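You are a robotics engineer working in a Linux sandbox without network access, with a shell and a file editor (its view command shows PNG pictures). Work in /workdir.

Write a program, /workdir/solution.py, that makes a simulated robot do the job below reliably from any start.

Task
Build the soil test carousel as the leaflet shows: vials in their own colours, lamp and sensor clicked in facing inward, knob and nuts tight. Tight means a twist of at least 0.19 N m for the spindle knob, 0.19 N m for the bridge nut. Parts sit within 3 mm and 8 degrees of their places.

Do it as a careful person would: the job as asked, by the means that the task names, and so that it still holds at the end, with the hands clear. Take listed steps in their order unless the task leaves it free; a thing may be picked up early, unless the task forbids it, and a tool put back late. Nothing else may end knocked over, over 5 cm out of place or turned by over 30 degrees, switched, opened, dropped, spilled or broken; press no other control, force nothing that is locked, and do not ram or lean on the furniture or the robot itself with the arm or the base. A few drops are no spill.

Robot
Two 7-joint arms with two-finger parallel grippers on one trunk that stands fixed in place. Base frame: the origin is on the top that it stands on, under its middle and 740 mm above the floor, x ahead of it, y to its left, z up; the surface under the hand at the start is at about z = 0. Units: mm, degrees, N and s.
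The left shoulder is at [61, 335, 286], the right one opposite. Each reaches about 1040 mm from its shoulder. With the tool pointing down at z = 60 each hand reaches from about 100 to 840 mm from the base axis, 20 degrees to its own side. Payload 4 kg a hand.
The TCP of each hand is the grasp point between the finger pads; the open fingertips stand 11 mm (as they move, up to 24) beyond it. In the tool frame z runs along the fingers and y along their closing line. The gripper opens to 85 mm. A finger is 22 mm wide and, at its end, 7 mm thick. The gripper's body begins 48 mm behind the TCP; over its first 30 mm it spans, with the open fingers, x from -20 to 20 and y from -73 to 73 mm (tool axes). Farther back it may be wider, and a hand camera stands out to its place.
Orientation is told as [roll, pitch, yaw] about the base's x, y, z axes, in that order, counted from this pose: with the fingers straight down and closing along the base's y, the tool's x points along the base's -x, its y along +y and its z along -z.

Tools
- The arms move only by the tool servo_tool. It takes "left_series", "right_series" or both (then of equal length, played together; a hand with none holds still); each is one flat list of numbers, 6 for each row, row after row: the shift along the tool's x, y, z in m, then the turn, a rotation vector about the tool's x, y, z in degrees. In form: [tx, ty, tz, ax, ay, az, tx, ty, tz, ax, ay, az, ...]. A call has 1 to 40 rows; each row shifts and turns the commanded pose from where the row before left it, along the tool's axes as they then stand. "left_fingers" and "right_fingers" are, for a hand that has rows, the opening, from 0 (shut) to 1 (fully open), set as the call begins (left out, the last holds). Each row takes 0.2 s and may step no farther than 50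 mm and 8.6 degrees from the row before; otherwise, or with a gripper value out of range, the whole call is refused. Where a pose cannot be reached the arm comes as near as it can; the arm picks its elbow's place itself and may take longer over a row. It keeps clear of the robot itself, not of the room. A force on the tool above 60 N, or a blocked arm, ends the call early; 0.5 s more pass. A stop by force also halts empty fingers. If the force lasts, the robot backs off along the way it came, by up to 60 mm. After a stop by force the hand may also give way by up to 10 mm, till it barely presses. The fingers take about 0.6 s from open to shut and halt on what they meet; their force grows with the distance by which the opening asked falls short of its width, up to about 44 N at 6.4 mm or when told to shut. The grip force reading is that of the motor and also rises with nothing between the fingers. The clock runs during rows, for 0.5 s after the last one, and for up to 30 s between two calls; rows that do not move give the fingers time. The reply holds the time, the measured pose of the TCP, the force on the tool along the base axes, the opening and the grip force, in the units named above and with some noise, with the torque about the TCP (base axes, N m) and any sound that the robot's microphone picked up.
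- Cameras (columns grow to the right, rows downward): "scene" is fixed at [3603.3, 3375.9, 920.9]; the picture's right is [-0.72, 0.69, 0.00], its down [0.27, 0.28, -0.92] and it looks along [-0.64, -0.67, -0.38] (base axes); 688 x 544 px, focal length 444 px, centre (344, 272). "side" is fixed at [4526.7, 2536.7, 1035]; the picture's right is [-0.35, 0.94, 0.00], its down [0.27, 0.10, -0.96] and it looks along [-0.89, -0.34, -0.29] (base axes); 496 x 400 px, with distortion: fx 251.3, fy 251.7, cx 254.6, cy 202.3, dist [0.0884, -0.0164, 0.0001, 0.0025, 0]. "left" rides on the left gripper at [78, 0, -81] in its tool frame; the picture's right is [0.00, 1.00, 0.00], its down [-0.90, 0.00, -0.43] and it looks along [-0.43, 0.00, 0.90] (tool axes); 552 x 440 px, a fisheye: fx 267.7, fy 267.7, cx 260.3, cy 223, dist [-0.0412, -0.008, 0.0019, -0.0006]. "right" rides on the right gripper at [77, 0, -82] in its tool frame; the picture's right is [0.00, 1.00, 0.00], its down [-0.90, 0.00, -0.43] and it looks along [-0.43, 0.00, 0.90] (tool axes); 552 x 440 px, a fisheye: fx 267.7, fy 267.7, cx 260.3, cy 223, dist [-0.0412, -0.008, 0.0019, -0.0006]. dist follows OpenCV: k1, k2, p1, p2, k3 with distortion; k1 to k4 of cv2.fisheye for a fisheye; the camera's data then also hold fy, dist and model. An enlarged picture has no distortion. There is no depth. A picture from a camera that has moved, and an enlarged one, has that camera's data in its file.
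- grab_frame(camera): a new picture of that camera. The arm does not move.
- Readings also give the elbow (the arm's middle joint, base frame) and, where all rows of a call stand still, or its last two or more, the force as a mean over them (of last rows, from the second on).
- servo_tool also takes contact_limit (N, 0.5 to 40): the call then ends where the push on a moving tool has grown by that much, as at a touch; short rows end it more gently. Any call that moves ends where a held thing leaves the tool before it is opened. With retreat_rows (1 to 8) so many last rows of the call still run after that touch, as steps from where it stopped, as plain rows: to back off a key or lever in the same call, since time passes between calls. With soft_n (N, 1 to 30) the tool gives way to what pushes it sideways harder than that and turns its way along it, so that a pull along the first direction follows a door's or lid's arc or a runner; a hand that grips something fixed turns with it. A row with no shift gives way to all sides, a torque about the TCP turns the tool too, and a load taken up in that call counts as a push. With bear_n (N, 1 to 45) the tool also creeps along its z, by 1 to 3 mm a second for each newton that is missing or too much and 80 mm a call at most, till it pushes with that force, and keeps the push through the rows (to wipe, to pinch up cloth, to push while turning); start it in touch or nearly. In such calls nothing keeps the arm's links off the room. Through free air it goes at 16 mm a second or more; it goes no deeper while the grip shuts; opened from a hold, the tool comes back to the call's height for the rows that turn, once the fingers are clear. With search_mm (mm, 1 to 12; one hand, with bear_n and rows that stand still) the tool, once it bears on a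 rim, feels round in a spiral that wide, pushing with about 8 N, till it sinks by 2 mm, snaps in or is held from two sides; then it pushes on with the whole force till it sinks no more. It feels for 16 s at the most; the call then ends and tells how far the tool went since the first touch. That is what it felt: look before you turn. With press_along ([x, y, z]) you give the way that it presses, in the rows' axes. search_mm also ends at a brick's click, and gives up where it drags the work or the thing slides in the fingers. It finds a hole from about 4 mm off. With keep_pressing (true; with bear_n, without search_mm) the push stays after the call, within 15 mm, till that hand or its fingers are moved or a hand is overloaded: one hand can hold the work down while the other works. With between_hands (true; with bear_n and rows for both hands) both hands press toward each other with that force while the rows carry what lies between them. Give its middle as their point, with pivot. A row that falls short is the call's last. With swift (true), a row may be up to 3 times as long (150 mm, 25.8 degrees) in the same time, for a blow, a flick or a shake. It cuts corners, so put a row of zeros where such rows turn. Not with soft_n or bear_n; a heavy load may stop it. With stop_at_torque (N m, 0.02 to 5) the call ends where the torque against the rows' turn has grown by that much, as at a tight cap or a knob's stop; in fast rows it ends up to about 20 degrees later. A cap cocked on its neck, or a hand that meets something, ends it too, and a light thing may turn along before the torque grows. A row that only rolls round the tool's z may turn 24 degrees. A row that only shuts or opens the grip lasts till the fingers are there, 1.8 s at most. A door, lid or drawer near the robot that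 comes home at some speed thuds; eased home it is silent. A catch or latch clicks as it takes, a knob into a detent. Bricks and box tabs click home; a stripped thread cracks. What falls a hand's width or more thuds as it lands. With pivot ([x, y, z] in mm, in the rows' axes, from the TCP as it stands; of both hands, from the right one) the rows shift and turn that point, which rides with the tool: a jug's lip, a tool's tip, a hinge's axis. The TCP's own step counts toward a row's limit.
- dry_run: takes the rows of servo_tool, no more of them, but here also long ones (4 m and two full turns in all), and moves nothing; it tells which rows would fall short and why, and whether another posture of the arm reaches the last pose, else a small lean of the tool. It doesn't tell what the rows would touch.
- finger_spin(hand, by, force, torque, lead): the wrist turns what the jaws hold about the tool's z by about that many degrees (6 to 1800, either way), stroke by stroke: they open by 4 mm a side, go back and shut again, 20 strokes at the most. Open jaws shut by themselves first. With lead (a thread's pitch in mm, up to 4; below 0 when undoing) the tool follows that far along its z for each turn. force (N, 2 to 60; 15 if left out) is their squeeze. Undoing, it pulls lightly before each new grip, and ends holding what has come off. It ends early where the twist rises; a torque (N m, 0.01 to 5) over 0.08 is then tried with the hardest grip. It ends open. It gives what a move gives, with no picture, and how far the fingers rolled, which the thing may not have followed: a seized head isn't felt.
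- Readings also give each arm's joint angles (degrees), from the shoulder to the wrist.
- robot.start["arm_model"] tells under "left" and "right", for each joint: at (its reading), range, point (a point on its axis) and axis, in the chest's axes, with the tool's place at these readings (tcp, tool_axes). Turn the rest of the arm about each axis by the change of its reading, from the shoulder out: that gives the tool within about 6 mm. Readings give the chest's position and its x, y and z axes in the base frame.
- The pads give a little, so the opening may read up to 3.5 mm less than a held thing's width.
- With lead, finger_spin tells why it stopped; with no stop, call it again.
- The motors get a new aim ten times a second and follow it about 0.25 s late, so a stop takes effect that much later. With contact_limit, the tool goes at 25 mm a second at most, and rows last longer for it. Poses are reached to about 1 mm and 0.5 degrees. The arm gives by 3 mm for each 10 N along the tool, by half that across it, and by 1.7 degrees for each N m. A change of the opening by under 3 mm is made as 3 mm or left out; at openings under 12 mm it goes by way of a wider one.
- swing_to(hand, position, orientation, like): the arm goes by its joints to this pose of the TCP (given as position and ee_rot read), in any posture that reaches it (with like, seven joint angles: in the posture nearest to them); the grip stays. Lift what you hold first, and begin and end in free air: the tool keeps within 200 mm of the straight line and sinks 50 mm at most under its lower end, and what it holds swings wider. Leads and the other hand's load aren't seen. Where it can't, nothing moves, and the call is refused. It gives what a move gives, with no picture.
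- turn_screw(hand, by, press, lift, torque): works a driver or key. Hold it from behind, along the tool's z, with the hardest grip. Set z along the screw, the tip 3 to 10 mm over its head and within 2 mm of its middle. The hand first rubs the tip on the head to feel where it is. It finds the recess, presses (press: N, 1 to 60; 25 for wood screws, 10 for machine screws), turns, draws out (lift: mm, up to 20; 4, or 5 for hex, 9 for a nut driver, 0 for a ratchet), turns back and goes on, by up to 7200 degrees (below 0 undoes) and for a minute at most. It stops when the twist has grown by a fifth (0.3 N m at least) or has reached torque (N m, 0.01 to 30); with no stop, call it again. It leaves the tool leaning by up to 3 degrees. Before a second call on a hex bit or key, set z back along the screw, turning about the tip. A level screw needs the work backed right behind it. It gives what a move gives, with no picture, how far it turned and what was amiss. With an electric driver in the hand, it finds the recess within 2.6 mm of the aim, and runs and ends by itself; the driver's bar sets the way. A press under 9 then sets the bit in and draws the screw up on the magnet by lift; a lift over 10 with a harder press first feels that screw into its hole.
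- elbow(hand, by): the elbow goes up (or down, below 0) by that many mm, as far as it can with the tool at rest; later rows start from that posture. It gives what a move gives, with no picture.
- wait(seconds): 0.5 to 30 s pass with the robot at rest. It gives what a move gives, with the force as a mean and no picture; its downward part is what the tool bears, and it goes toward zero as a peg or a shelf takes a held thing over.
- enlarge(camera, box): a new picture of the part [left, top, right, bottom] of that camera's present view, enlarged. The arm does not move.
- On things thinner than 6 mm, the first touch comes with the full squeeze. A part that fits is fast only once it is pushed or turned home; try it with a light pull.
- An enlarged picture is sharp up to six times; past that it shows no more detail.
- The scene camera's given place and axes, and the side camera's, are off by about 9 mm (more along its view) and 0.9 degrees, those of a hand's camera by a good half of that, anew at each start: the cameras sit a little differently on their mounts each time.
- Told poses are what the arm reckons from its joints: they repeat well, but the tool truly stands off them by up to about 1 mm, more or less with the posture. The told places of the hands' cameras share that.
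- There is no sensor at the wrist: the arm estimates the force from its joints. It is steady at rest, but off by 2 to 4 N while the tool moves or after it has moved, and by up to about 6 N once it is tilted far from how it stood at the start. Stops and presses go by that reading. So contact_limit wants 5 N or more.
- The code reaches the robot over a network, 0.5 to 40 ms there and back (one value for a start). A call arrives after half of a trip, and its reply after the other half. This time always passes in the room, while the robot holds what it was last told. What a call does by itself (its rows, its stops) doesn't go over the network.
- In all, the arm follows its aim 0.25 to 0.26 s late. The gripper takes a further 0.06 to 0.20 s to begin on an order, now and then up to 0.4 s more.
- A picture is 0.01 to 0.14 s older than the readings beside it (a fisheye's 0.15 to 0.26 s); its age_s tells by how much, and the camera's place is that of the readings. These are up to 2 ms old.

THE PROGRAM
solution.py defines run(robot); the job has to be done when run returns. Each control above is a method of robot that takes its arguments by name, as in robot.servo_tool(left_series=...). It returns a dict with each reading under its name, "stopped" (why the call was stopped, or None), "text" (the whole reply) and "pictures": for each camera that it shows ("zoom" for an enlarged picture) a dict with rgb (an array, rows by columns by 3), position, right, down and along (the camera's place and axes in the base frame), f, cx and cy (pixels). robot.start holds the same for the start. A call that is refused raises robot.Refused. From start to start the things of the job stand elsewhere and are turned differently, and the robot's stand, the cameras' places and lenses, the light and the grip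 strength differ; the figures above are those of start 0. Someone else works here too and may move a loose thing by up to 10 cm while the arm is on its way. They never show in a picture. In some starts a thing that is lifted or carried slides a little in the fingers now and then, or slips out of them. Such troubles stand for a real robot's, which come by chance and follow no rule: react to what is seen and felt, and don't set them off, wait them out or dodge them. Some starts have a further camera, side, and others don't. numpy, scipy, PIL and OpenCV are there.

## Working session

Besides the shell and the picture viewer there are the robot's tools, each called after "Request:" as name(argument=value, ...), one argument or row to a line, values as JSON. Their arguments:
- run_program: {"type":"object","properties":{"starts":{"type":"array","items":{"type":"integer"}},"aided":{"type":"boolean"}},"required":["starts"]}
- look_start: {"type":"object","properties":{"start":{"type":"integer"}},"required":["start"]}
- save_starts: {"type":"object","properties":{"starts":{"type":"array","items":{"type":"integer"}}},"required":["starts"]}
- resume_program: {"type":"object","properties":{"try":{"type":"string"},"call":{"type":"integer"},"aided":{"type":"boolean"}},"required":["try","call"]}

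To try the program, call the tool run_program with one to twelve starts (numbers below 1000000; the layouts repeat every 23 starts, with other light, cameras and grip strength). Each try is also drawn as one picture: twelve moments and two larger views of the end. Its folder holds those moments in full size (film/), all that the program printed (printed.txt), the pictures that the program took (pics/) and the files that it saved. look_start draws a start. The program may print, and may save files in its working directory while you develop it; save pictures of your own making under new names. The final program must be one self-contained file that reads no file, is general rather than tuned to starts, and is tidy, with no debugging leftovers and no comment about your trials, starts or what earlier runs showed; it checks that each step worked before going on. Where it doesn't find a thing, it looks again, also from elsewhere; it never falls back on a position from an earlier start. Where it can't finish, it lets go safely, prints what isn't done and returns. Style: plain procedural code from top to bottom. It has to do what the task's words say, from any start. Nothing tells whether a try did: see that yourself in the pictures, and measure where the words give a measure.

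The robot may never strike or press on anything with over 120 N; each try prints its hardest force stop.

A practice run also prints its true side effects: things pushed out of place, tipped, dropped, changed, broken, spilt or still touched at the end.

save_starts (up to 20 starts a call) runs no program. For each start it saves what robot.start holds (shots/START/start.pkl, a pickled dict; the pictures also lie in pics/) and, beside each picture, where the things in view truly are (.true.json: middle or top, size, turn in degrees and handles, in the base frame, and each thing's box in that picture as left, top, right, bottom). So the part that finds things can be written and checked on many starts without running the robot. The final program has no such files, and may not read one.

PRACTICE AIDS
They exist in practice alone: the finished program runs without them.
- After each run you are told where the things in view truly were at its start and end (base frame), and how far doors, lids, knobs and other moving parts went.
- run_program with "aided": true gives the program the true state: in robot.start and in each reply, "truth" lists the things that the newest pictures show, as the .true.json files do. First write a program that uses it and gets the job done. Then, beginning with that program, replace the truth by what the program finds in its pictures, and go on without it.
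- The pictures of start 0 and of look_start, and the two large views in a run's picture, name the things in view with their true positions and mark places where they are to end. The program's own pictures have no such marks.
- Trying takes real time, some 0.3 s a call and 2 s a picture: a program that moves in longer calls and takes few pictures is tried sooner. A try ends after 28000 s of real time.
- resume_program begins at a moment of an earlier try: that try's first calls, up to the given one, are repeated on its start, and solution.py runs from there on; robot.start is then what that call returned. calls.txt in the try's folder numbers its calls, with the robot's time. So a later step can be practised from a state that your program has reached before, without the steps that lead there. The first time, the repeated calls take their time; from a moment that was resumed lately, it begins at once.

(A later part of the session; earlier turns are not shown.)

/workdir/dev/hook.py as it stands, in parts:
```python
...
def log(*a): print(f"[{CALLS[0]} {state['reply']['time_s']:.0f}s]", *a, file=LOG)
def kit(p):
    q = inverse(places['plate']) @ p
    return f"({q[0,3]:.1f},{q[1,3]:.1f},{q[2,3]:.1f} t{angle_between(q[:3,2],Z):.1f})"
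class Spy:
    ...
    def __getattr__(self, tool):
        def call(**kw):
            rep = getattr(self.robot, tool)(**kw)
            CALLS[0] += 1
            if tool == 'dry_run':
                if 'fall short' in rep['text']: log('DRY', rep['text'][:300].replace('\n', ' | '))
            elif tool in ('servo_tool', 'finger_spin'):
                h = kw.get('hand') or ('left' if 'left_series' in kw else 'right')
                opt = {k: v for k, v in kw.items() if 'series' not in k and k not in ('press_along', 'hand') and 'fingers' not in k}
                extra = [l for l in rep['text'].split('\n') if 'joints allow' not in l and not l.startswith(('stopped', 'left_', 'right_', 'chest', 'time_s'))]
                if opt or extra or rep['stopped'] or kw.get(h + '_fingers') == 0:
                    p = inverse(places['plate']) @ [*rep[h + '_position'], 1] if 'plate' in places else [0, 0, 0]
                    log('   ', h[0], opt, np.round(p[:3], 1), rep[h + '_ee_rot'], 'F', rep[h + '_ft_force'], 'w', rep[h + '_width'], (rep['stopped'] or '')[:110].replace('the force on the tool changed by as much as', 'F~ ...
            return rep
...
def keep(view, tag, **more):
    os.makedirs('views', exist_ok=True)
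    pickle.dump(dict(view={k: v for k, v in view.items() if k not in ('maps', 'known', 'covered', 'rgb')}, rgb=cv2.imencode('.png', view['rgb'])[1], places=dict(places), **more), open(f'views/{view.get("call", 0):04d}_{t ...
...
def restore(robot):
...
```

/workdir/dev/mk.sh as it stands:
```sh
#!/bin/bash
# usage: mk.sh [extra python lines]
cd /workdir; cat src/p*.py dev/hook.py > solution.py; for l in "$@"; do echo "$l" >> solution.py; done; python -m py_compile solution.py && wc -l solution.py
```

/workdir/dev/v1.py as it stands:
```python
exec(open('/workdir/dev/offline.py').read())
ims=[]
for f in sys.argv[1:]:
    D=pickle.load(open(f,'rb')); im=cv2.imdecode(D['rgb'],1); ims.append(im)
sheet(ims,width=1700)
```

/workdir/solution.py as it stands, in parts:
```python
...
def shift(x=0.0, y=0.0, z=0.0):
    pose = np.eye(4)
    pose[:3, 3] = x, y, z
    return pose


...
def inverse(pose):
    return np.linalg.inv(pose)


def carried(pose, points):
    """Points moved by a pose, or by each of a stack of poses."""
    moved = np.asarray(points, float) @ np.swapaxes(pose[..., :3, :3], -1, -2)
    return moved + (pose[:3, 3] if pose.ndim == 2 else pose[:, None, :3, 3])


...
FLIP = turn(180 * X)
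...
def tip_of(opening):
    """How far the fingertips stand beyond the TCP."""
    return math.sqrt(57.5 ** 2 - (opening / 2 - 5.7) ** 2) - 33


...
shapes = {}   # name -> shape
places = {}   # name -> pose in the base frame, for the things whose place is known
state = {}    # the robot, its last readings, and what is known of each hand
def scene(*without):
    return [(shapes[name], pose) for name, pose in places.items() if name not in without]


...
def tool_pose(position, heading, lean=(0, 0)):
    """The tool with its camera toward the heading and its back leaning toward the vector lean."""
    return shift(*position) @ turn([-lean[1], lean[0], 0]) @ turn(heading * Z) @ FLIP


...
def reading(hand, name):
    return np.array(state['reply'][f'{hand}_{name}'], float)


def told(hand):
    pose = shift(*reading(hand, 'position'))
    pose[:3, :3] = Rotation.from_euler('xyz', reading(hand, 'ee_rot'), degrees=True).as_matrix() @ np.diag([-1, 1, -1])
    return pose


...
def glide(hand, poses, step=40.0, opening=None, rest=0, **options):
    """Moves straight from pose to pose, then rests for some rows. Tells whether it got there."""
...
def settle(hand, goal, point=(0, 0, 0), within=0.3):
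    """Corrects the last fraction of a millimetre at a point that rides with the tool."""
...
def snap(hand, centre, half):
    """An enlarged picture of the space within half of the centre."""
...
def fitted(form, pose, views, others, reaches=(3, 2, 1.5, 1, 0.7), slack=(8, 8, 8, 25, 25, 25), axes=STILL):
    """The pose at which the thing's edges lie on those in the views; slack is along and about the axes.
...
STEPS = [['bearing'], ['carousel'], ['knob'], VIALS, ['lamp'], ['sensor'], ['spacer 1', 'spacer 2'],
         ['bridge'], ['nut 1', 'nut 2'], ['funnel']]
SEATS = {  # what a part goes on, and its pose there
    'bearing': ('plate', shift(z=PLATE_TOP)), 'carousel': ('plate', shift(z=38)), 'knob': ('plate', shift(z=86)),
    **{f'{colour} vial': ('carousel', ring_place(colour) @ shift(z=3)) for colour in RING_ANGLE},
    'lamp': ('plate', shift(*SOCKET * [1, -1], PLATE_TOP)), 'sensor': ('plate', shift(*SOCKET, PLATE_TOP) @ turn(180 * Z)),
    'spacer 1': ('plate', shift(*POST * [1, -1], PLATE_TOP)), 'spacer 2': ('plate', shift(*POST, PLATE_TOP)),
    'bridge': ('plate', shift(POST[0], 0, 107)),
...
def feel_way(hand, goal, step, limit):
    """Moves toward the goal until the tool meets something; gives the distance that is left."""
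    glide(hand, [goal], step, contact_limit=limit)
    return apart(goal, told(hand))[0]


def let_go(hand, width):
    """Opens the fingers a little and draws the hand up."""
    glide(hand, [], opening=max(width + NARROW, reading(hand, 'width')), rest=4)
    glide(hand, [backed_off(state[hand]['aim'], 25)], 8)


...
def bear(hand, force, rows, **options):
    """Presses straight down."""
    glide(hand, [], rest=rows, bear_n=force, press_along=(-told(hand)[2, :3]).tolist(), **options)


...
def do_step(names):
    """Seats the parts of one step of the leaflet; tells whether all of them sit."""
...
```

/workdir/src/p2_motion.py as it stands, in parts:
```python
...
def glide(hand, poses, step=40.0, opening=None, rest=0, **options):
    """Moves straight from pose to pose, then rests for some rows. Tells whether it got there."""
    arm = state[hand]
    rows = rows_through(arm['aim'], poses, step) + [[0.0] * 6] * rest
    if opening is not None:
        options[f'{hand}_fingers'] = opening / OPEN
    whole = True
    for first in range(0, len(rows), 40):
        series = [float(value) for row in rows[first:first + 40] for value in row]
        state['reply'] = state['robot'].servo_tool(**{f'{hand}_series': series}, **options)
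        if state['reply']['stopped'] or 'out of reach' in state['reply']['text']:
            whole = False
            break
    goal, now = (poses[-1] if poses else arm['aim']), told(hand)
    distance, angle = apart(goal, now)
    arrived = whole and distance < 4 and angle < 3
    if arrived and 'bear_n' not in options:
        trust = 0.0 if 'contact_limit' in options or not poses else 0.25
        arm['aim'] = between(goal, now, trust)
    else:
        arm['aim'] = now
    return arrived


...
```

View /workdir/pics/m.png

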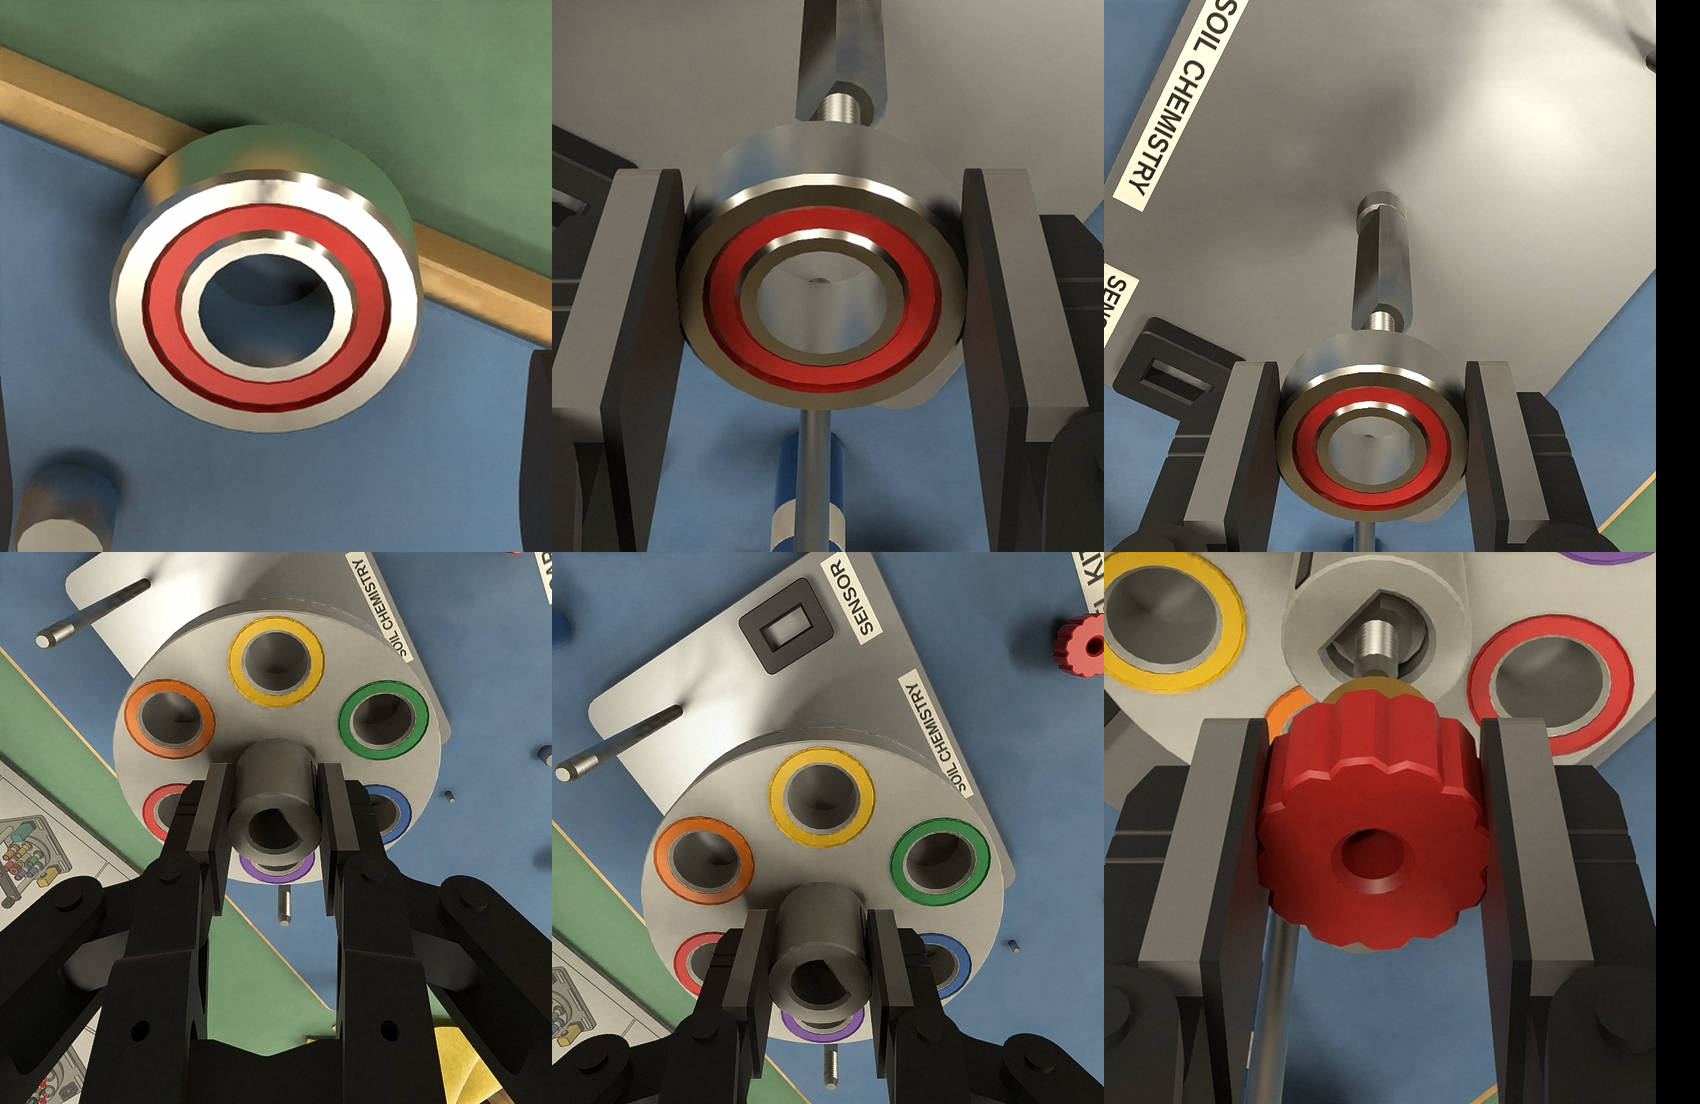

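```bash
cd /workdir && python - <<'E'
import re
s=open('dev/hook.py').read()
s=s.replace("""if 'joints allow' not in l and not l.startswith(""","""if 'joints allow' not in l and 'stops so far' not in l and not l.startswith(""")
open('dev/hook.py','w').write(s)
E
cat > dev/e1.py <<'E'

def resumed(robot):
    restore(robot)
    for step in STEPS[:1]: do_step(step)
class Done(Exception): pass
def insert(hand, name, grasp, goal, rise):
    form, base = shapes[name], SEATS[name][0]
    view = snap(hand, goal[:3, 3] + (rise - 15) * Z / 2, form['radius'] + 45)
    others = [*scene(base, 'surroundings'), (form, told(hand) @ inverse(grasp))]
    seen, borne, count = fitted(shapes[base], places[base], [view], others, slack=(1.5, 1.5, 0.1, 0.02, 0.02, 0.3))
    if borne > 0.3 * count:
        goal = seen @ inverse(places[base]) @ goal
    tool, foot = goal @ grasp, inverse(grasp)[:3, 3]
    K = places['plate']
    log('goal', kit(goal))
    glide(hand, [shift(z=rise) @ tool, shift(z=rise - 11) @ tool, shift(z=59.5) @ tool], 6, rest=1)
    for dx in (0, -0.6, 0.6, -1.2, 1.2):
        for dy in (0, -0.6, 0.6, -1.2, 1.2):
            up = shift(*(K[:3, :3] @ [dx, dy, 59.5])) @ tool
            glide(hand, [up], 3, rest=1)
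            settle(hand, up, foot, 0.15)
            a = told(hand) @ inverse(grasp)
            feel_way(hand, shift(z=-9) @ state[hand]['aim'], 1.5, 6)
            b = told(hand) @ inverse(grasp)
            log('PROBE', dx, dy, kit(a), kit(b), reading(hand, 'ft_force'), reading(hand, 'moment'))
            if dx * dy == 0 and abs(dx + dy) != 0.6:
                v = snap(hand, carried(b, [0, 0, 12]), 22); keep(v, 'probe', pose=b, name=name)
            glide(hand, [shift(z=goal[2, 3] + 59.5 - b[2, 3]) @ state[hand]['aim']], 3)
    raise Done
E
dev/mk.sh "RESUME=('/workdir/runs/013_start6',174)" && cat dev/e1.py >> solution.py
```

```text
1729 solution.py
```

Request:
resume_program(
  try="013_start6",
  call=174,
)

```text
start 6: the program ran to its end; ended at 480 s after 196 calls; force stops 0; side effects: carousel bearing is still touched; picture: runs/014_start6/film.png
truly, at the start (base frame, mm): spindle bearing middle [654.0, -157.0, 17.0], turned 4.0 degrees; vial carousel middle [413.0, -206.0, 35.0], turned -21.0 degrees; red vial middle [409.0, 260.0, 37.0], turned 157.0 degrees; orange vial middle [470.0, 394.0, 26.0], turned -177.0 degrees; yellow vial middle [520.0, 198.0, 37.0], turned 92.0 degrees; green vial middle [580.0, 318.0, 37.0], turned -115.0 degrees; blue vial middle [417.0, 133.0, 37.0], turned 94.0 degrees; purple vial middle [526.0, 163.0, 37.0], turned -149.0 degrees; long spacer middle [400.0, -315.0, 52.0], turned 90.0 degrees; long spacer middle [400.0, 315.0, 52.0], turned 90.0 degrees; funnel bridge middle [475.0, 228.0, 29.0], turned 90.0 degrees; feed funnel middle [367.0, 158.0, 37.0], turned -178.0 degrees; spindle knob middle [625.0, 6.0, 23.0], turned -46.0 degrees; test lamp middle [649.0, -351.0, 26.0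], turned -64.0 degrees; colour sensor middle [616.0, 396.0, 16.0], turned 136.0 degrees; bridge nut middle [601.0, -255.0, 23.0], turned -33.0 degrees
truly, at the end (base frame, mm): spindle bearing middle [489.0, 1.0, 91.0], turned -80.0 degrees; vial carousel middle [413.0, -206.0, 35.0], turned -21.0 degrees; red vial middle [409.0, 260.0, 37.0], turned 157.0 degrees; orange vial middle [470.0, 394.0, 26.0], turned -177.0 degrees; yellow vial middle [520.0, 198.0, 37.0], turned 92.0 degrees; green vial middle [580.0, 318.0, 37.0], turned -115.0 degrees; blue vial middle [417.0, 133.0, 37.0], turned 94.0 degrees; purple vial middle [526.0, 163.0, 37.0], turned -149.0 degrees; long spacer middle [400.0, -315.0, 52.0], turned 90.0 degrees; long spacer middle [400.0, 315.0, 52.0], turned 90.0 degrees; funnel bridge middle [475.0, 228.0, 29.0], turned 90.0 degrees; feed funnel middle [367.0, 158.0, 37.0], turned -178.0 degrees; spindle knob middle [625.0, 6.0, 23.0], turned -46.0 degrees; test lamp middle [649.0, -351.0, 26.0], turned -64.0 degrees; colour sensor middle [616.0, 396.0, 16.0], turned 136.0 degrees; bridge nut middle [601.0, -255.0, 23.0], turned -33.0 degrees
              ~~~~~~~^^^^^^^^^^^^
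  File "solution.py", line 1733, in resumed
    for step in STEPS[:1]: do_step(step)
                           ~~~~~~~^^^^^^
  File "solution.py", line 1589, in do_step
    carry_out(move)
    ~~~~~~~~~^^^^^^
  File "solution.py", line 1661, in outer
    r = inner(*a, **k)
  File "solution.py", line 1541, in carry_out
    deliver(move)
    ~~~~~~~^^^^^^
  File "solution.py", line 1520, in deliver
    if insert(hand, name, grasp, goal, rise):
       ~~~~~~^^^^^^^^^^^^^^^^^^^^^^^^^^^^^^^
  File "solution.py", line 1758, in insert
    raise Done
<run_path>.Done

calls 370 time 480.2 cpu 3
```

```bash
cd /workdir && grep -E "PROBE|fit|goal|MOVE" runs/014_start6/log.txt | cut -c1-200; python dev/v1.py runs/014_start6/views/*probe*
```

```text
[174 285s] MOVE bearing right seat cost 0.9 lean 0/0 w33/48 grasp [ 0.   0.  25.4] from (166.8,-156.8,23.5 t180.0) to (-0.0,0.0,26.0 t0.0) cpu 2
[177 289s]   fit still_there 71/116 d [-0.65 -0.3   0.04] rot [-0.   0.7 -0. ]
[188 301s]   fit measured_grasp 54/110 d [-1.16 -0.36 -0.15] rot [-0.2 -0.4 -0. ]
[188 301s]   fit measured_grasp 51/110 d [-1.82 -0.29  0.33] rot [-0.1 -0.4 -0. ]
[189 301s]   fit insert 104/195 d [ 0.83  0.28 -0.07] rot [-0.  -0.  -0.1]
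[189 301s] goal (0.2,-0.8,26.1 t0.0)
[196 310s] PROBE 0 0 (-0.3,-1.0,84.9 t0.1) (0.6,-1.0,81.0 t0.1) [-1.9  0.6  1.9] [-0.11 -0.04  0.04]
[204 318s] PROBE 0 -0.6 (0.3,-1.2,85.8 t0.1) (1.3,-1.5,81.0 t0.3) [ 2.   3.  -0.4] [-0.36 -0.22  0.07]
[211 326s] PROBE 0 0.6 (0.7,-0.2,85.5 t0.1) (2.2,0.4,81.1 t0.2) [ 2.8  1.5 -1.1] [ 0.15 -0.01  0.11]
[218 335s] PROBE 0 -1.2 (0.6,-2.6,84.6 t0.4) (2.2,-1.9,80.8 t0.3) [ 0.5  1.7 -0.3] [-0.14 -0.28  0.06]
[226 342s] PROBE 0 1.2 (0.7,0.3,84.8 t0.3) (2.1,0.3,81.3 t0.3) [-0.6  1.2 -2.3] [-0.13 -0.4  -0.01]
[234 350s] PROBE -0.6 0 (-0.8,-1.0,86.3 t0.3) (-0.9,-0.9,81.1 t0.3) [-0.4  1.  -2.4] [ 0.02 -0.17  0.04]
[241 357s] PROBE -0.6 -0.6 (-1.0,-2.4,85.0 t0.2) (-0.9,-2.5,84.9 t0.4) [3.3 2.  1.8] [-0.09  0.07 -0.17]
[248 364s] PROBE -0.6 0.6 (-0.2,-0.7,85.8 t0.4) (2.6,-0.5,80.9 t0.2) [2.  1.3 4.2] [-0.11 -0.18 -0.09]
[255 371s] PROBE -0.6 -1.2 (-0.1,-1.9,85.8 t0.6) (-1.7,-2.2,81.4 t1.2) [-0.6  0.7  2.6] [-0.07  0.29 -0.08]
[262 378s] PROBE -0.6 1.2 (-0.9,0.7,85.4 t0.5) (0.4,1.0,85.0 t0.5) [0.6 2.8 1.4] [-0.36  0.02  0.24]
[269 384s] PROBE 0.6 0 (1.2,-1.4,85.6 t0.3) (1.3,-1.0,85.1 t0.3) [0.9 0.4 0.5] [0.03 0.15 0.02]
[276 391s] PROBE 0.6 -0.6 (0.9,-1.8,85.3 t0.3) (0.9,-1.7,84.9 t0.3) [-2.  -0.5  1.1] [ 0.04 -0.28  0.12]
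[283 397s] PROBE 0.6 0.6 (0.7,-0.4,86.0 t0.3) (0.6,-0.4,84.8 t0.3) [-0.3  2.8  0.8] [-0.35  0.14  0.02]
[290 404s] PROBE 0.6 -1.2 (0.9,-1.2,85.8 t0.3) (0.7,-1.2,85.1 t0.3) [1.2 1.7 1.1] [-0.14  0.27 -0.14]
[297 410s] PROBE 0.6 1.2 (0.8,0.7,85.4 t0.5) (1.0,0.5,85.2 t0.5) [0.4 1.1 0.6] [-0.08  0.14 -0.11]
[304 417s] PROBE -1.2 0 (-1.2,-1.4,85.3 t0.3) (-1.6,-1.1,82.8 t0.2) [-0.8  0.3  0.6] [-0.17  0.04  0.02]
[312 424s] PROBE -1.2 -0.6 (-1.7,-1.0,86.0 t0.2) (-2.1,-2.3,80.9 t0.2) [-0.9  0.5  0. ] [-0.25  0.09 -0.03]
[319 433s] PROBE -1.2 0.6 (-0.6,-0.1,85.8 t0.4) (0.3,-0.7,80.9 t0.5) [1.5 2.8 0.4] [-0.3  -0.14 -0.08]
[326 440s] PROBE -1.2 -1.2 (-1.4,-2.4,84.9 t0.2) (-1.8,-1.9,82.5 t0.3) [-1.1  0.3 -0.7] [-0.07  0.01 -0.17]
[333 447s] PROBE -1.2 1.2 (-0.4,-0.1,85.4 t0.2) (-1.6,-0.7,83.2 t0.3) [-2.2 -1.3  1.9] [-0.01  0.09 -0.03]
[340 453s] PROBE 1.2 0 (1.2,-0.1,85.8 t0.3) (1.1,-0.2,84.9 t0.3) [ 0.1  0.3 -0.7] [-0.14  0.18 -0.2 ]
[348 460s] PROBE 1.2 -0.6 (1.5,-1.6,86.0 t0.2) (1.4,-1.7,84.9 t0.2) [0.  1.7 1.5] [-0.13  0.13 -0.13]
[355 466s] PROBE 1.2 0.6 (1.5,-0.5,85.3 t0.3) (1.5,-0.8,85.0 t0.2) [-0.1  1.2  0. ] [ 0.03  0.32 -0.15]
[362 473s] PROBE 1.2 -1.2 (1.3,-1.5,85.5 t0.2) (1.4,-1.6,85.2 t0.2) [0.3 1.  0.1] [-0.08  0.18 -0.08]
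[369 480s] PROBE 1.2 1.2 (1.3,0.2,85.2 t0.3) (1.2,0.2,84.9 t0.2) [0.7 0.7 0.7] [ 0.07  0.35 -0.09]
    if insert(hand, name, grasp, goal, rise):
```

View /workdir/pics/m.png

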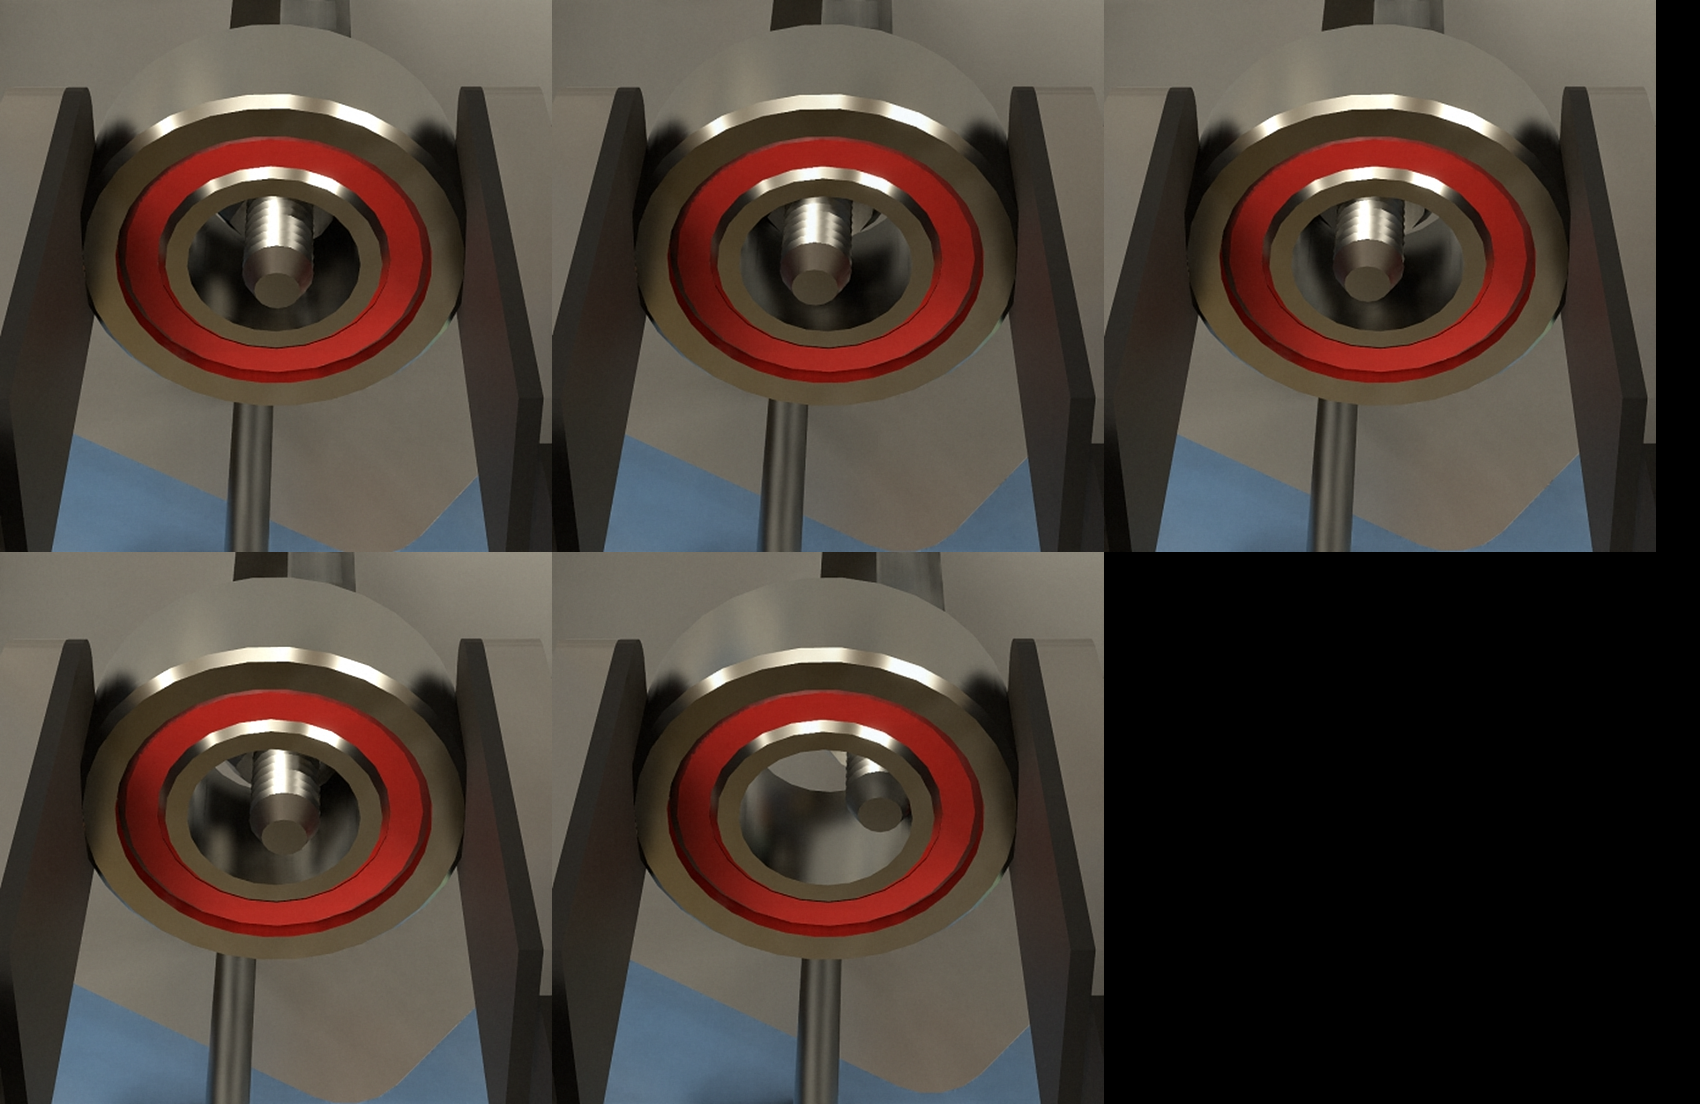

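```bash
cd /workdir && cat > dev/e1.py <<'E'

def resumed(robot):
    restore(robot)
    try: do_step(STEPS[0])
    except Done: pass
class Done(Exception): pass
def insert(hand, name, grasp, goal, rise):
    form, base = shapes[name], SEATS[name][0]
    view = snap(hand, goal[:3, 3] + (rise - 15) * Z / 2, form['radius'] + 45)
    others = [*scene(base, 'surroundings'), (form, told(hand) @ inverse(grasp))]
    seen, borne, count = fitted(shapes[base], places[base], [view], others, slack=(1.5, 1.5, 0.1, 0.02, 0.02, 0.3))
    if borne > 0.3 * count:
        goal = seen @ inverse(places[base]) @ goal
    tool, foot = goal @ grasp, inverse(grasp)[:3, 3]
    K = places['plate']
    log('goal', kit(goal))
    glide(hand, [shift(z=rise) @ tool, shift(z=rise - 11) @ tool], 6, rest=1)
    settle(hand, shift(z=rise - 11) @ tool, foot, 0.3)
    feel_way(hand, shift(z=-20) @ state[hand]['aim'], 3, 7)
    for k in range(45):
        b = told(hand) @ inverse(grasp)
        log('PROBE', k, kit(b), reading(hand, 'ft_force'), reading(hand, 'moment'), reading(hand, 'width'), reading(hand, 'ee_rot'))
        if k % 8 == 0: v = snap(hand, carried(b, [0, 0, 12]), 26); keep(v, 'probe', pose=b, name=name)
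        if reading(hand, 'ft_force')[2] > 40: break
        aim = shift(z=-2) @ state[hand]['aim']
        glide(hand, [aim], 3, rest=2)
        state[hand]['aim'] = aim
    v = snap(hand, carried(b, [0, 0, 12]), 26); keep(v, 'probe', pose=b, name=name)
    let_go(hand, 33)
    raise Done
E
sed -i 's/^        trust = 0.0 if/        trust = 0.0 if/' src/p2_motion.py; dev/mk.sh "RESUME=('/workdir/runs/013_start1',197)" && cat dev/e1.py >> solution.py
```

```text
1729 solution.py
```

Request:
resume_program(
  try="013_start1",
  call=197,
)

```text
start 1: the program ran to its end; ended at 393 s after 59 calls; force stops 0; side effects: none; picture: runs/015_start1/film.png
truly, at the start (base frame, mm): spindle bearing middle [774.0, -296.0, 12.0], turned -174.0 degrees; vial carousel middle [538.0, -397.0, 35.0], turned -15.0 degrees; red vial middle [612.0, 198.0, 26.0], turned 146.0 degrees; orange vial middle [465.0, 64.0, 37.0], turned -36.0 degrees; yellow vial middle [457.0, -45.0, 37.0], turned 9.0 degrees; green vial middle [643.0, 102.0, 37.0], turned -103.0 degrees; blue vial middle [622.0, -17.0, 37.0], turned -21.0 degrees; purple vial middle [501.0, 29.0, 37.0], turned 152.0 degrees; long spacer middle [500.0, -515.0, 52.0], turned 90.0 degrees; long spacer middle [500.0, 115.0, 52.0], turned 90.0 degrees; funnel bridge middle [575.0, 28.0, 29.0], turned 90.0 degrees; feed funnel middle [483.0, 174.0, 26.0], turned 162.0 degrees; spindle knob middle [517.0, -559.0, 23.0], turned -135.0 degrees; test lamp middle [657.0, -422.0, 26.0], turned -110.0 degrees; colour sensor middle [663.0, 145.0, 24.0], turned -50.0 degrees; bridge nut middle [696.0, -544.0, 23.0], turned -117.0 degrees
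truly, at the end (base frame, mm): spindle bearing middle [588.0, -200.0, 82.0], turned -6.0 degrees; vial carousel middle [538.0, -397.0, 35.0], turned -15.0 degrees; red vial middle [612.0, 198.0, 26.0], turned 146.0 degrees; orange vial middle [465.0, 64.0, 37.0], turned -36.0 degrees; yellow vial middle [457.0, -45.0, 37.0], turned 9.0 degrees; green vial middle [643.0, 102.0, 37.0], turned -103.0 degrees; blue vial middle [622.0, -17.0, 37.0], turned -21.0 degrees; purple vial middle [501.0, 29.0, 37.0], turned 152.0 degrees; long spacer middle [500.0, -515.0, 52.0], turned 90.0 degrees; long spacer middle [500.0, 115.0, 52.0], turned 90.0 degrees; funnel bridge middle [575.0, 28.0, 29.0], turned 90.0 degrees; feed funnel middle [483.0, 174.0, 26.0], turned 162.0 degrees; spindle knob middle [517.0, -559.0, 23.0], turned -134.0 degrees; test lamp middle [657.0, -422.0, 26.0], turned -113.0 degrees; colour sensor middle [664.0, 145.0, 24.0], turned -49.0 degrees; bridge nut middle [696.0, -544.0, 23.0], turned -117.0 degrees
calls 256 time 392.5 cpu 2
```

```bash
cd /workdir && grep -E "PROBE|fit|goal|MOVE|Error" runs/015_start1/log.txt | cut -c1-200; python dev/v1.py runs/015_start1/views/*probe*
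```

```text
[197 332s] MOVE bearing right seat cost 0.9 lean 0/0 w33/48 grasp [ 0.   0.  25.4] from (19.4,-289.6,23.3 t180.0) to (-0.0,0.0,26.0 t0.0) cpu 2
[200 335s]   fit still_there 69/116 d [-0.26 -0.71 -0.  ] rot [ 0.2 -0.1  0.1]
[207 344s]   fit measured_grasp 59/116 d [ 0.22 -0.2  -0.03] rot [-0.1 -0.3  0. ]
[207 344s]   fit measured_grasp 61/116 d [ 0.77 -0.22 -0.67] rot [-0.1  0.1 -0. ]
[208 344s]   fit insert 72/146 d [ 0.22 -0.11 -0.08] rot [ 0. -0.  0.]
[208 344s] goal (0.1,-0.2,26.1 t0.0)
[214 351s] PROBE 0 (-0.2,-0.2,80.8 t0.1) [-3.1 -1.4  4.3] [ 0.31 -0.24 -0.13] 34.0 [-0.2  0.2 90.8]
[216 352s] PROBE 1 (-0.2,-0.2,80.7 t0.2) [-3.8 -1.4  7.4] [ 0.29 -0.17 -0.13] 34.0 [-0.2  0.1 90.8]
[217 354s] PROBE 2 (-0.1,-0.2,80.7 t0.3) [-5.1 -1.7 10.9] [ 0.3  -0.15 -0.14] 34.0 [-0.3  0.1 90.8]
[218 355s] PROBE 3 (-0.1,-0.2,80.7 t0.3) [-6.5 -1.9 14.5] [ 0.32 -0.14 -0.13] 34.0 [-0.3  0.1 90.8]
[219 356s] PROBE 4 (-0.0,-0.1,80.7 t0.4) [-7.6 -1.9 17.9] [ 0.27 -0.09 -0.12] 34.0 [-0.3  0.  90.8]
[220 357s] PROBE 5 (-0.0,-0.1,80.6 t0.4) [-8.9 -2.3 21.3] [ 0.29 -0.1  -0.14] 34.0 [-0.3  0.  90.8]
[221 358s] PROBE 6 (0.2,-0.0,78.7 t0.2) [-8.6 -1.4 20.7] [ 0.05 -0.24 -0.24] 34.0 [-0.3  0.2 90.7]
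[222 359s] PROBE 7 (0.2,0.1,76.6 t0.2) [-8.6 -1.  22. ] [ 0.02 -0.21 -0.16] 34.0 [-0.3  0.2 90.7]
[223 360s] PROBE 8 (0.2,-0.0,74.6 t0.2) [-8.1 -1.5 20.7] [ 0.09 -0.27 -0.22] 34.0 [-0.3  0.2 90.6]
[225 361s] PROBE 9 (0.2,0.3,72.9 t0.2) [-8.4 -1.5 21.5] [ 0.24 -0.24 -0.13] 33.6 [-0.3  0.2 90.6]
[226 362s] PROBE 10 (0.3,0.4,70.8 t0.2) [-8.1 -1.5 21.6] [ 0.14 -0.19  0.03] 33.6 [-0.3  0.2 90.6]
[227 364s] PROBE 11 (0.5,0.3,69.2 t0.4) [-7.6 -0.5 21.5] [0.13 0.07 0.05] 33.6 [-0.4  0.1 90.6]
[228 365s] PROBE 12 (0.5,0.3,67.1 t0.4) [-7.9 -0.2 21. ] [ 0.08 -0.07  0.02] 33.6 [-0.4  0.1 90.6]
[229 366s] PROBE 13 (0.5,0.5,65.2 t0.5) [-8.1  0.  21.4] [ 0.1  -0.09  0.02] 33.6 [-0.5  0.1 90.6]
[230 367s] PROBE 14 (0.5,0.4,62.9 t0.5) [-8.3 -1.1 22.3] [ 0.31 -0.15 -0.1 ] 33.6 [-0.5  0.1 90.6]
[231 368s] PROBE 15 (0.6,0.3,61.0 t0.4) [-8.3 -1.1 21.9] [ 0.29 -0.17  0.04] 33.6 [-0.5  0.2 90.6]
[232 369s] PROBE 16 (0.7,0.4,59.2 t0.4) [-8.1 -1.4 22.6] [ 0.15 -0.12 -0.07] 33.6 [-0.5  0.2 90.6]
[234 370s] PROBE 17 (0.7,0.3,57.2 t0.4) [-8.  -0.7 23.2] [ 0.14 -0.24  0.04] 33.6 [-0.5  0.2 90.6]
[235 371s] PROBE 18 (0.9,0.3,55.0 t0.5) [-7.8 -0.9 22.7] [ 0.2  -0.21  0.  ] 33.2 [-0.6  0.2 90.6]
[236 372s] PROBE 19 (0.7,0.5,53.3 t0.5) [-7.2 -0.7 23.1] [ 0.03 -0.15 -0.11] 33.2 [-0.6  0.2 90.6]
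[237 374s] PROBE 20 (0.8,0.5,50.8 t0.5) [-7.6 -1.1 22.8] [ 0.25 -0.3  -0.16] 33.6 [-0.6  0.2 90.6]
[238 375s] PROBE 21 (0.3,0.4,38.2 t0.1) [-0.9  0.2  5. ] [ 0.17  0.   -0.02] 33.6 [ 0.   0.4 90.7]
[239 376s] PROBE 22 (0.3,0.4,38.1 t0.1) [-0.8  0.1  8. ] [0.25 0.18 0.02] 33.6 [-0.1  0.4 90.7]
[240 377s] PROBE 23 (0.3,0.5,38.1 t0.1) [-1.8 -0.3 11.2] [0.24 0.13 0.06] 33.6 [-0.2  0.3 90.7]
[241 378s] PROBE 24 (0.3,0.5,38.0 t0.1) [-3.7 -0.2 15.2] [0.21 0.05 0.01] 33.6 [-0.2  0.3 90.6]
[243 379s] PROBE 25 (0.5,0.5,38.0 t0.2) [-5.1 -0.6 18.3] [ 0.18 -0.05  0.01] 33.6 [-0.3  0.3 90.6]
[244 380s] PROBE 26 (0.4,0.5,36.2 t0.3) [-5.4 -0.3 18.6] [ 0.16 -0.25 -0.02] 32.5 [-0.4  0.2 90.5]
[245 381s] PROBE 27 (0.5,0.2,35.6 t0.5) [-7.  -0.2 22.6] [ 0.05 -0.04 -0.01] 31.9 [-0.6  0.2 90.6]
[246 382s] PROBE 28 (0.6,0.2,35.5 t0.6) [-8.3 -0.5 25.7] [-0.01 -0.11 -0.02] 31.9 [-0.7  0.2 90.6]
[247 384s] PROBE 29 (0.6,0.2,35.5 t0.6) [-10.   -1.   29.1] [ 0.04 -0.24  0.01] 31.9 [-0.7  0.1 90.6]
[248 385s] PROBE 30 (0.7,0.2,35.4 t0.7) [-11.2  -1.2  32.5] [ 0.05 -0.2   0.02] 31.9 [-0.8  0.1 90.6]
[249 386s] PROBE 31 (0.8,0.5,34.4 t0.8) [-11.9  -1.3  33.8] [ 0.22 -0.27 -0.12] 31.9 [-0.8  0.  90.6]
[250 387s] PROBE 32 (0.9,0.6,32.8 t0.8) [-12.5  -1.   34.8] [ 0.23 -0.17 -0.08] 31.9 [-0.8  0.  90.6]
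[252 388s] PROBE 33 (0.7,0.7,31.6 t0.7) [-13.   -1.5  37. ] [ 0.27 -0.13 -0.14] 31.9 [-0.7  0.  90.6]
[253 389s] PROBE 34 (0.7,0.7,31.5 t0.6) [-13.8  -1.7  40.2] [ 0.27 -0.03 -0.14] 31.9 [-0.6  0.  90.6]
```

```bash
cd /workdir && python - <<'E'
s=open('dev/e1.py').read()
a=s.index("    for k in range(45):")
s=s[:a]+'''    bear(hand, 12, 4)
    top = told(hand) @ inverse(grasp) @ shift(z=12)
    let_go(hand, 33)
    p = tool_pose(top[:3, 3] + (tip_of(18) + 8) * Z, math.degrees(math.atan2(tool[1, 0], tool[0, 0])))
    glide(hand, [], opening=18, rest=4)
    glide(hand, [p], 5, rest=1)
    settle(hand, p, [0, 0, 24])
    feel_way(hand, shift(z=-15) @ p, 3, 7)
    for k in range(55):
        b = told(hand) @ shift(z=tip_of(18) + 12) @ FLIP
        log('PROBE', k, kit(b), reading(hand, 'ft_force'), reading(hand, 'moment'), reading(hand, 'width'), reading(hand, 'ee_rot'))
        if k % 10 == 0: v = snap(hand, carried(b, [0, 0, 12]), 26); keep(v, 'probe', pose=b, name=name)
        if reading(hand, 'ft_force')[2] > 50: break
        aim = shift(z=-2) @ state[hand]['aim']
        glide(hand, [aim], 3, rest=2)
        state[hand]['aim'] = aim
    v = snap(hand, carried(b, [0, 0, 12]), 26); keep(v, 'probe', pose=b, name=name)
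    glide(hand, [shift(z=30) @ told(hand)], 8)
    raise Done
'''
open('dev/e1.py','w').write(s)
E
dev/mk.sh "RESUME=('/workdir/runs/013_start1',197)" && cat dev/e1.py >> solution.py
```

```text
1729 solution.py
```

Request:
resume_program(
  try="013_start1",
  call=197,
)

```text
start 1: the program ran to its end; ended at 416 s after 81 calls; force stops 0; side effects: none; picture: runs/016_start1/film.png
truly, at the start (base frame, mm): spindle bearing middle [774.0, -296.0, 12.0], turned -174.0 degrees; vial carousel middle [538.0, -397.0, 35.0], turned -15.0 degrees; red vial middle [612.0, 198.0, 26.0], turned 146.0 degrees; orange vial middle [465.0, 64.0, 37.0], turned -36.0 degrees; yellow vial middle [457.0, -45.0, 37.0], turned 9.0 degrees; green vial middle [643.0, 102.0, 37.0], turned -103.0 degrees; blue vial middle [622.0, -17.0, 37.0], turned -21.0 degrees; purple vial middle [501.0, 29.0, 37.0], turned 152.0 degrees; long spacer middle [500.0, -515.0, 52.0], turned 90.0 degrees; long spacer middle [500.0, 115.0, 52.0], turned 90.0 degrees; funnel bridge middle [575.0, 28.0, 29.0], turned 90.0 degrees; feed funnel middle [483.0, 174.0, 26.0], turned 162.0 degrees; spindle knob middle [517.0, -559.0, 23.0], turned -135.0 degrees; test lamp middle [657.0, -422.0, 26.0], turned -110.0 degrees; colour sensor middle [663.0, 145.0, 24.0], turned -50.0 degrees; bridge nut middle [696.0, -544.0, 23.0], turned -117.0 degrees
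truly, at the end (base frame, mm): spindle bearing middle [589.0, -200.0, 32.0], turned -10.0 degrees; vial carousel middle [539.0, -397.0, 35.0], turned -15.0 degrees; red vial middle [612.0, 198.0, 26.0], turned 146.0 degrees; orange vial middle [466.0, 64.0, 37.0], turned -36.0 degrees; yellow vial middle [458.0, -45.0, 37.0], turned 9.0 degrees; blue vial middle [623.0, -17.0, 37.0], turned -21.0 degrees; purple vial middle [502.0, 29.0, 37.0], turned 152.0 degrees; long spacer middle [501.0, -515.0, 52.0], turned 90.0 degrees; long spacer middle [501.0, 115.0, 52.0], turned 90.0 degrees; funnel bridge middle [576.0, 28.0, 29.0], turned 90.0 degrees; feed funnel middle [483.0, 174.0, 26.0], turned 162.0 degrees; test lamp middle [658.0, -422.0, 26.0], turned -113.0 degrees; payload base middle [585.0, -200.0, 68.0], turned 90.0 degrees; carousel kit board middle [601.0, -200.0, 21.0], turned 90.0 degrees; carousel leaflet middle [299.0, -262.0, 133.0], turned 98.0 degrees; square mast middle [425.0, -205.0, -156.0], turned 90.0 degrees
calls 278 time 416.5 cpu 2
```

```bash
cd /workdir && grep -E "PROBE|goal|MOVE|Error|heard" runs/016_start1/log.txt | cut -c1-200; python dev/v1.py runs/016_start1/views/*probe*
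```

```text
[197 332s] MOVE bearing right seat cost 0.9 lean 0/0 w33/48 grasp [ 0.   0.  25.4] from (19.4,-289.6,23.3 t180.0) to (-0.0,0.0,26.0 t0.0) cpu 1
[212 348s] goal (-0.0,-0.4,26.1 t0.0)
[228 367s] PROBE 0 (0.3,-0.0,80.8 t0.1) [-1.5  0.   0.4] [ 0.14 -0.38 -0.01] 18.4 [-0.1  0.  90.8]
[230 368s] PROBE 1 (0.4,0.0,80.8 t0.2) [-1.4  1.3  3. ] [ 0.1  -0.37 -0.01] 18.4 [-0.2 -0.1 90.9]
[231 369s] PROBE 2 (0.5,0.0,80.7 t0.2) [-3.2 -0.1  6.8] [ 0.12 -0.32 -0.02] 18.8 [-0.2 -0.1 90.8]
[232 370s] PROBE 3 (0.5,0.1,80.7 t0.3) [-3.6  0.7  9.9] [ 0.13 -0.29 -0.05] 18.8 [-0.2 -0.2 90.9]
[233 372s] PROBE 4 (0.5,0.0,80.7 t0.3) [-4.7  0.4 13.4] [ 0.14 -0.23 -0.02] 18.8 [-0.2 -0.2 90.9]
[234 373s] PROBE 5 (0.6,0.0,80.7 t0.3) [-5.9  0.4 16.8] [ 0.1  -0.22 -0.02] 18.8 [-0.2 -0.2 90.9]
[235 374s] PROBE 6 (1.5,-0.0,80.7 t0.2) [-5.7 -0.5 19.7] [ 0.12 -0.21  0.09] 16.3 [-0.2  0.  90.4]
[236 375s] PROBE 7 (1.5,0.0,80.6 t0.2) [-6.8 -0.5 23.1] [ 0.08 -0.18  0.1 ] 16.3 [-0.2 -0.1 90.4]
[237 376s] PROBE 8 (1.6,0.0,80.3 t0.2) [-7.6 -0.5 26.3] [ 0.07 -0.13  0.07] 16.3 [-0.2 -0.1 90.4]
[238 377s] PROBE 9 (1.8,0.0,79.2 t0.2) [-8.  -0.5 26.6] [ 0.03 -0.17  0.08] 16.3 [-0.2 -0.1 90.4]
[239 378s] PROBE 10 (1.9,0.2,76.4 t0.2) [-7.9  0.2 26.6] [-0.14 -0.13  0.23] 16.3 [-0.2 -0.1 90.4]
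[241 379s] PROBE 11 (1.6,0.4,74.3 t0.1) [-7.3  0.  25.5] [0.01 0.1  0.22] 16.3 [-0.1 -0.1 90.4]
[242 380s] PROBE 12 (1.6,0.4,72.7 t0.2) [-7.3 -0.2 26.9] [-0.03  0.05  0.13] 16.3 [-0.2  0.  90.4]
[243 382s] PROBE 13 (2.0,0.2,70.9 t0.2) [-6.9 -0.8 28. ] [0.1  0.13 0.07] 16.3 [-0.2  0.  90.4]
[244 383s] PROBE 14 (2.1,0.3,69.2 t0.2) [-6.9 -0.8 28.1] [0.15 0.16 0.02] 16.3 [-0.2  0.  90.4]
[245 384s] PROBE 15 (2.1,0.3,69.1 t0.2) [-8.3 -0.8 31.1] [0.12 0.15 0.01] 16.3 [-0.2 -0.1 90.4]
[246 385s] PROBE 16 (2.2,0.2,69.1 t0.2) [-9.5 -1.  34.5] [0.11 0.18 0.01] 16.3 [-0.2 -0.1 90.4]
[247 386s] PROBE 17 (2.2,0.2,69.0 t0.2) [-10.6  -1.   38. ] [0.09 0.24 0.03] 16.3 [-0.2 -0.1 90.4]
[248 387s] PROBE 18 (2.2,0.3,68.9 t0.3) [-10.7  -0.2  41.1] [0.12 0.3  0.  ] 16.3 [-0.2 -0.2 90.4]
[249 388s] PROBE 19 (1.9,0.5,68.6 t0.2) [-12.7  -1.4  44.8] [0.09 0.39 0.02] 16.7 [-0.1 -0.2 90.4]
[250 389s] PROBE 20 (1.6,0.3,57.3 t0.4) [-7.6  0.6 28.8] [0.02 0.   0.05] 16.3 [-0.2 -0.3 90.4]
[252 390s] PROBE 21 (1.8,0.3,56.3 t0.4) [-7.8  0.3 29.4] [0.06 0.11 0.01] 16.3 [-0.2 -0.3 90.4]
[253 392s] PROBE 22 (1.5,0.3,54.3 t0.4) [-8.3  0.5 29.8] [-0.02  0.08 -0.02] 16.3 [-0.2 -0.3 90.4]
[254 393s] PROBE 23 (1.6,0.4,52.5 t0.4) [-8.2  0.4 29. ] [-0.07  0.   -0.09] 16.3 [-0.2 -0.3 90.4]
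[255 394s] PROBE 24 (1.7,0.5,50.1 t0.4) [-8.2 -0.4 29.5] [ 0.05  0.02 -0.12] 16.3 [-0.2 -0.3 90.3]
[256 395s] PROBE 25 (1.7,0.1,47.7 t0.4) [-8.2 -0.9 29.4] [ 0.14 -0.15 -0.05] 16.3 [-0.2 -0.3 90.3]
[257 396s] PROBE 26 (1.7,0.1,45.5 t0.4) [-8.2 -1.  29.7] [ 0.3  -0.1   0.02] 16.3 [-0.2 -0.3 90.3]
[258 397s] PROBE 27 (1.8,0.2,44.1 t0.4) [-8.5 -0.6 29.8] [ 0.21 -0.12  0.01] 16.3 [-0.2 -0.3 90.3]
[259 398s] PROBE 28 (1.7,0.3,42.1 t0.4) [-8.8 -1.1 29.5] [ 0.25 -0.15  0.02] 16.3 [-0.2 -0.3 90.3]
[260 399s] PROBE 29 (1.9,0.1,39.7 t0.4) [-8.5 -0.9 29.7] [ 0.17  0.06 -0.01] 16.3 [-0.2 -0.3 90.3]
[261 400s] PROBE 30 (1.6,0.2,37.9 t0.4) [-8.8 -0.7 29.9] [ 0.21  0.04 -0.03] 16.3 [-0.2 -0.3 90.4]
[263 402s] PROBE 31 (1.8,0.2,36.5 t0.4) [-8.5 -0.8 30. ] [ 0.22  0.02 -0.08] 16.3 [-0.2 -0.3 90.4]
[264 403s] PROBE 32 (1.8,0.2,34.4 t0.4) [-8.2 -1.  29.6] [0.22 0.08 0.01] 16.3 [-0.2 -0.3 90.4]
[265 404s] PROBE 33 (1.7,0.2,32.7 t0.4) [-8.9 -1.3 30.4] [ 0.19 -0.05  0.06] 16.3 [-0.2 -0.3 90.4]
[266 405s] PROBE 34 (1.8,0.5,29.9 t0.4) [-8.6 -1.2 30.1] [ 0.11 -0.07  0.08] 16.3 [-0.2 -0.3 90.4]
[267 406s] PROBE 35 (1.9,0.5,28.1 t0.4) [-8.9 -0.1 29.5] [ 0.01  0.05 -0.06] 16.3 [-0.2 -0.3 90.4]
[268 407s] PROBE 36 (1.9,0.4,26.3 t0.4) [-8.4 -0.6 29.4] [-0.05  0.02 -0.05] 16.3 [-0.2 -0.3 90.4]
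[269 408s] PROBE 37 (1.9,0.3,26.0 t0.2) [-9.5 -0.4 32.7] [-0.13  0.06 -0.06] 16.3 [-0.1 -0.2 90.4]
[270 409s] PROBE 38 (1.9,0.3,26.0 t0.2) [-9.6  0.3 36.2] [-0.12  0.14 -0.08] 16.3 [-0.1 -0.2 90.4]
[271 410s] PROBE 39 (2.0,0.3,25.9 t0.2) [-10.8   0.1  39.5] [-0.13  0.16 -0.07] 16.3 [-0.1 -0.2 90.4]
[272 412s] PROBE 40 (2.1,0.3,25.9 t0.2) [-11.9   0.   43.2] [-0.16  0.24 -0.07] 16.7 [-0.1 -0.2 90.4]
[274 413s] PROBE 41 (2.3,0.3,25.9 t0.2) [-12.9  -0.1  46.6] [-0.17  0.31 -0.07] 16.7 [ 0.  -0.2 90.4]
[275 414s] PROBE 42 (2.3,0.3,25.9 t0.2) [-12.7  -0.7  49.7] [-0.21  0.39 -0.04] 16.7 [ 0.  -0.2 90.4]
[276 415s] PROBE 43 (2.3,0.5,25.7 t0.2) [-13.8  -1.   53.3] [-0.19  0.43 -0.04] 17.3 [ 0.  -0.2 90.4]
```

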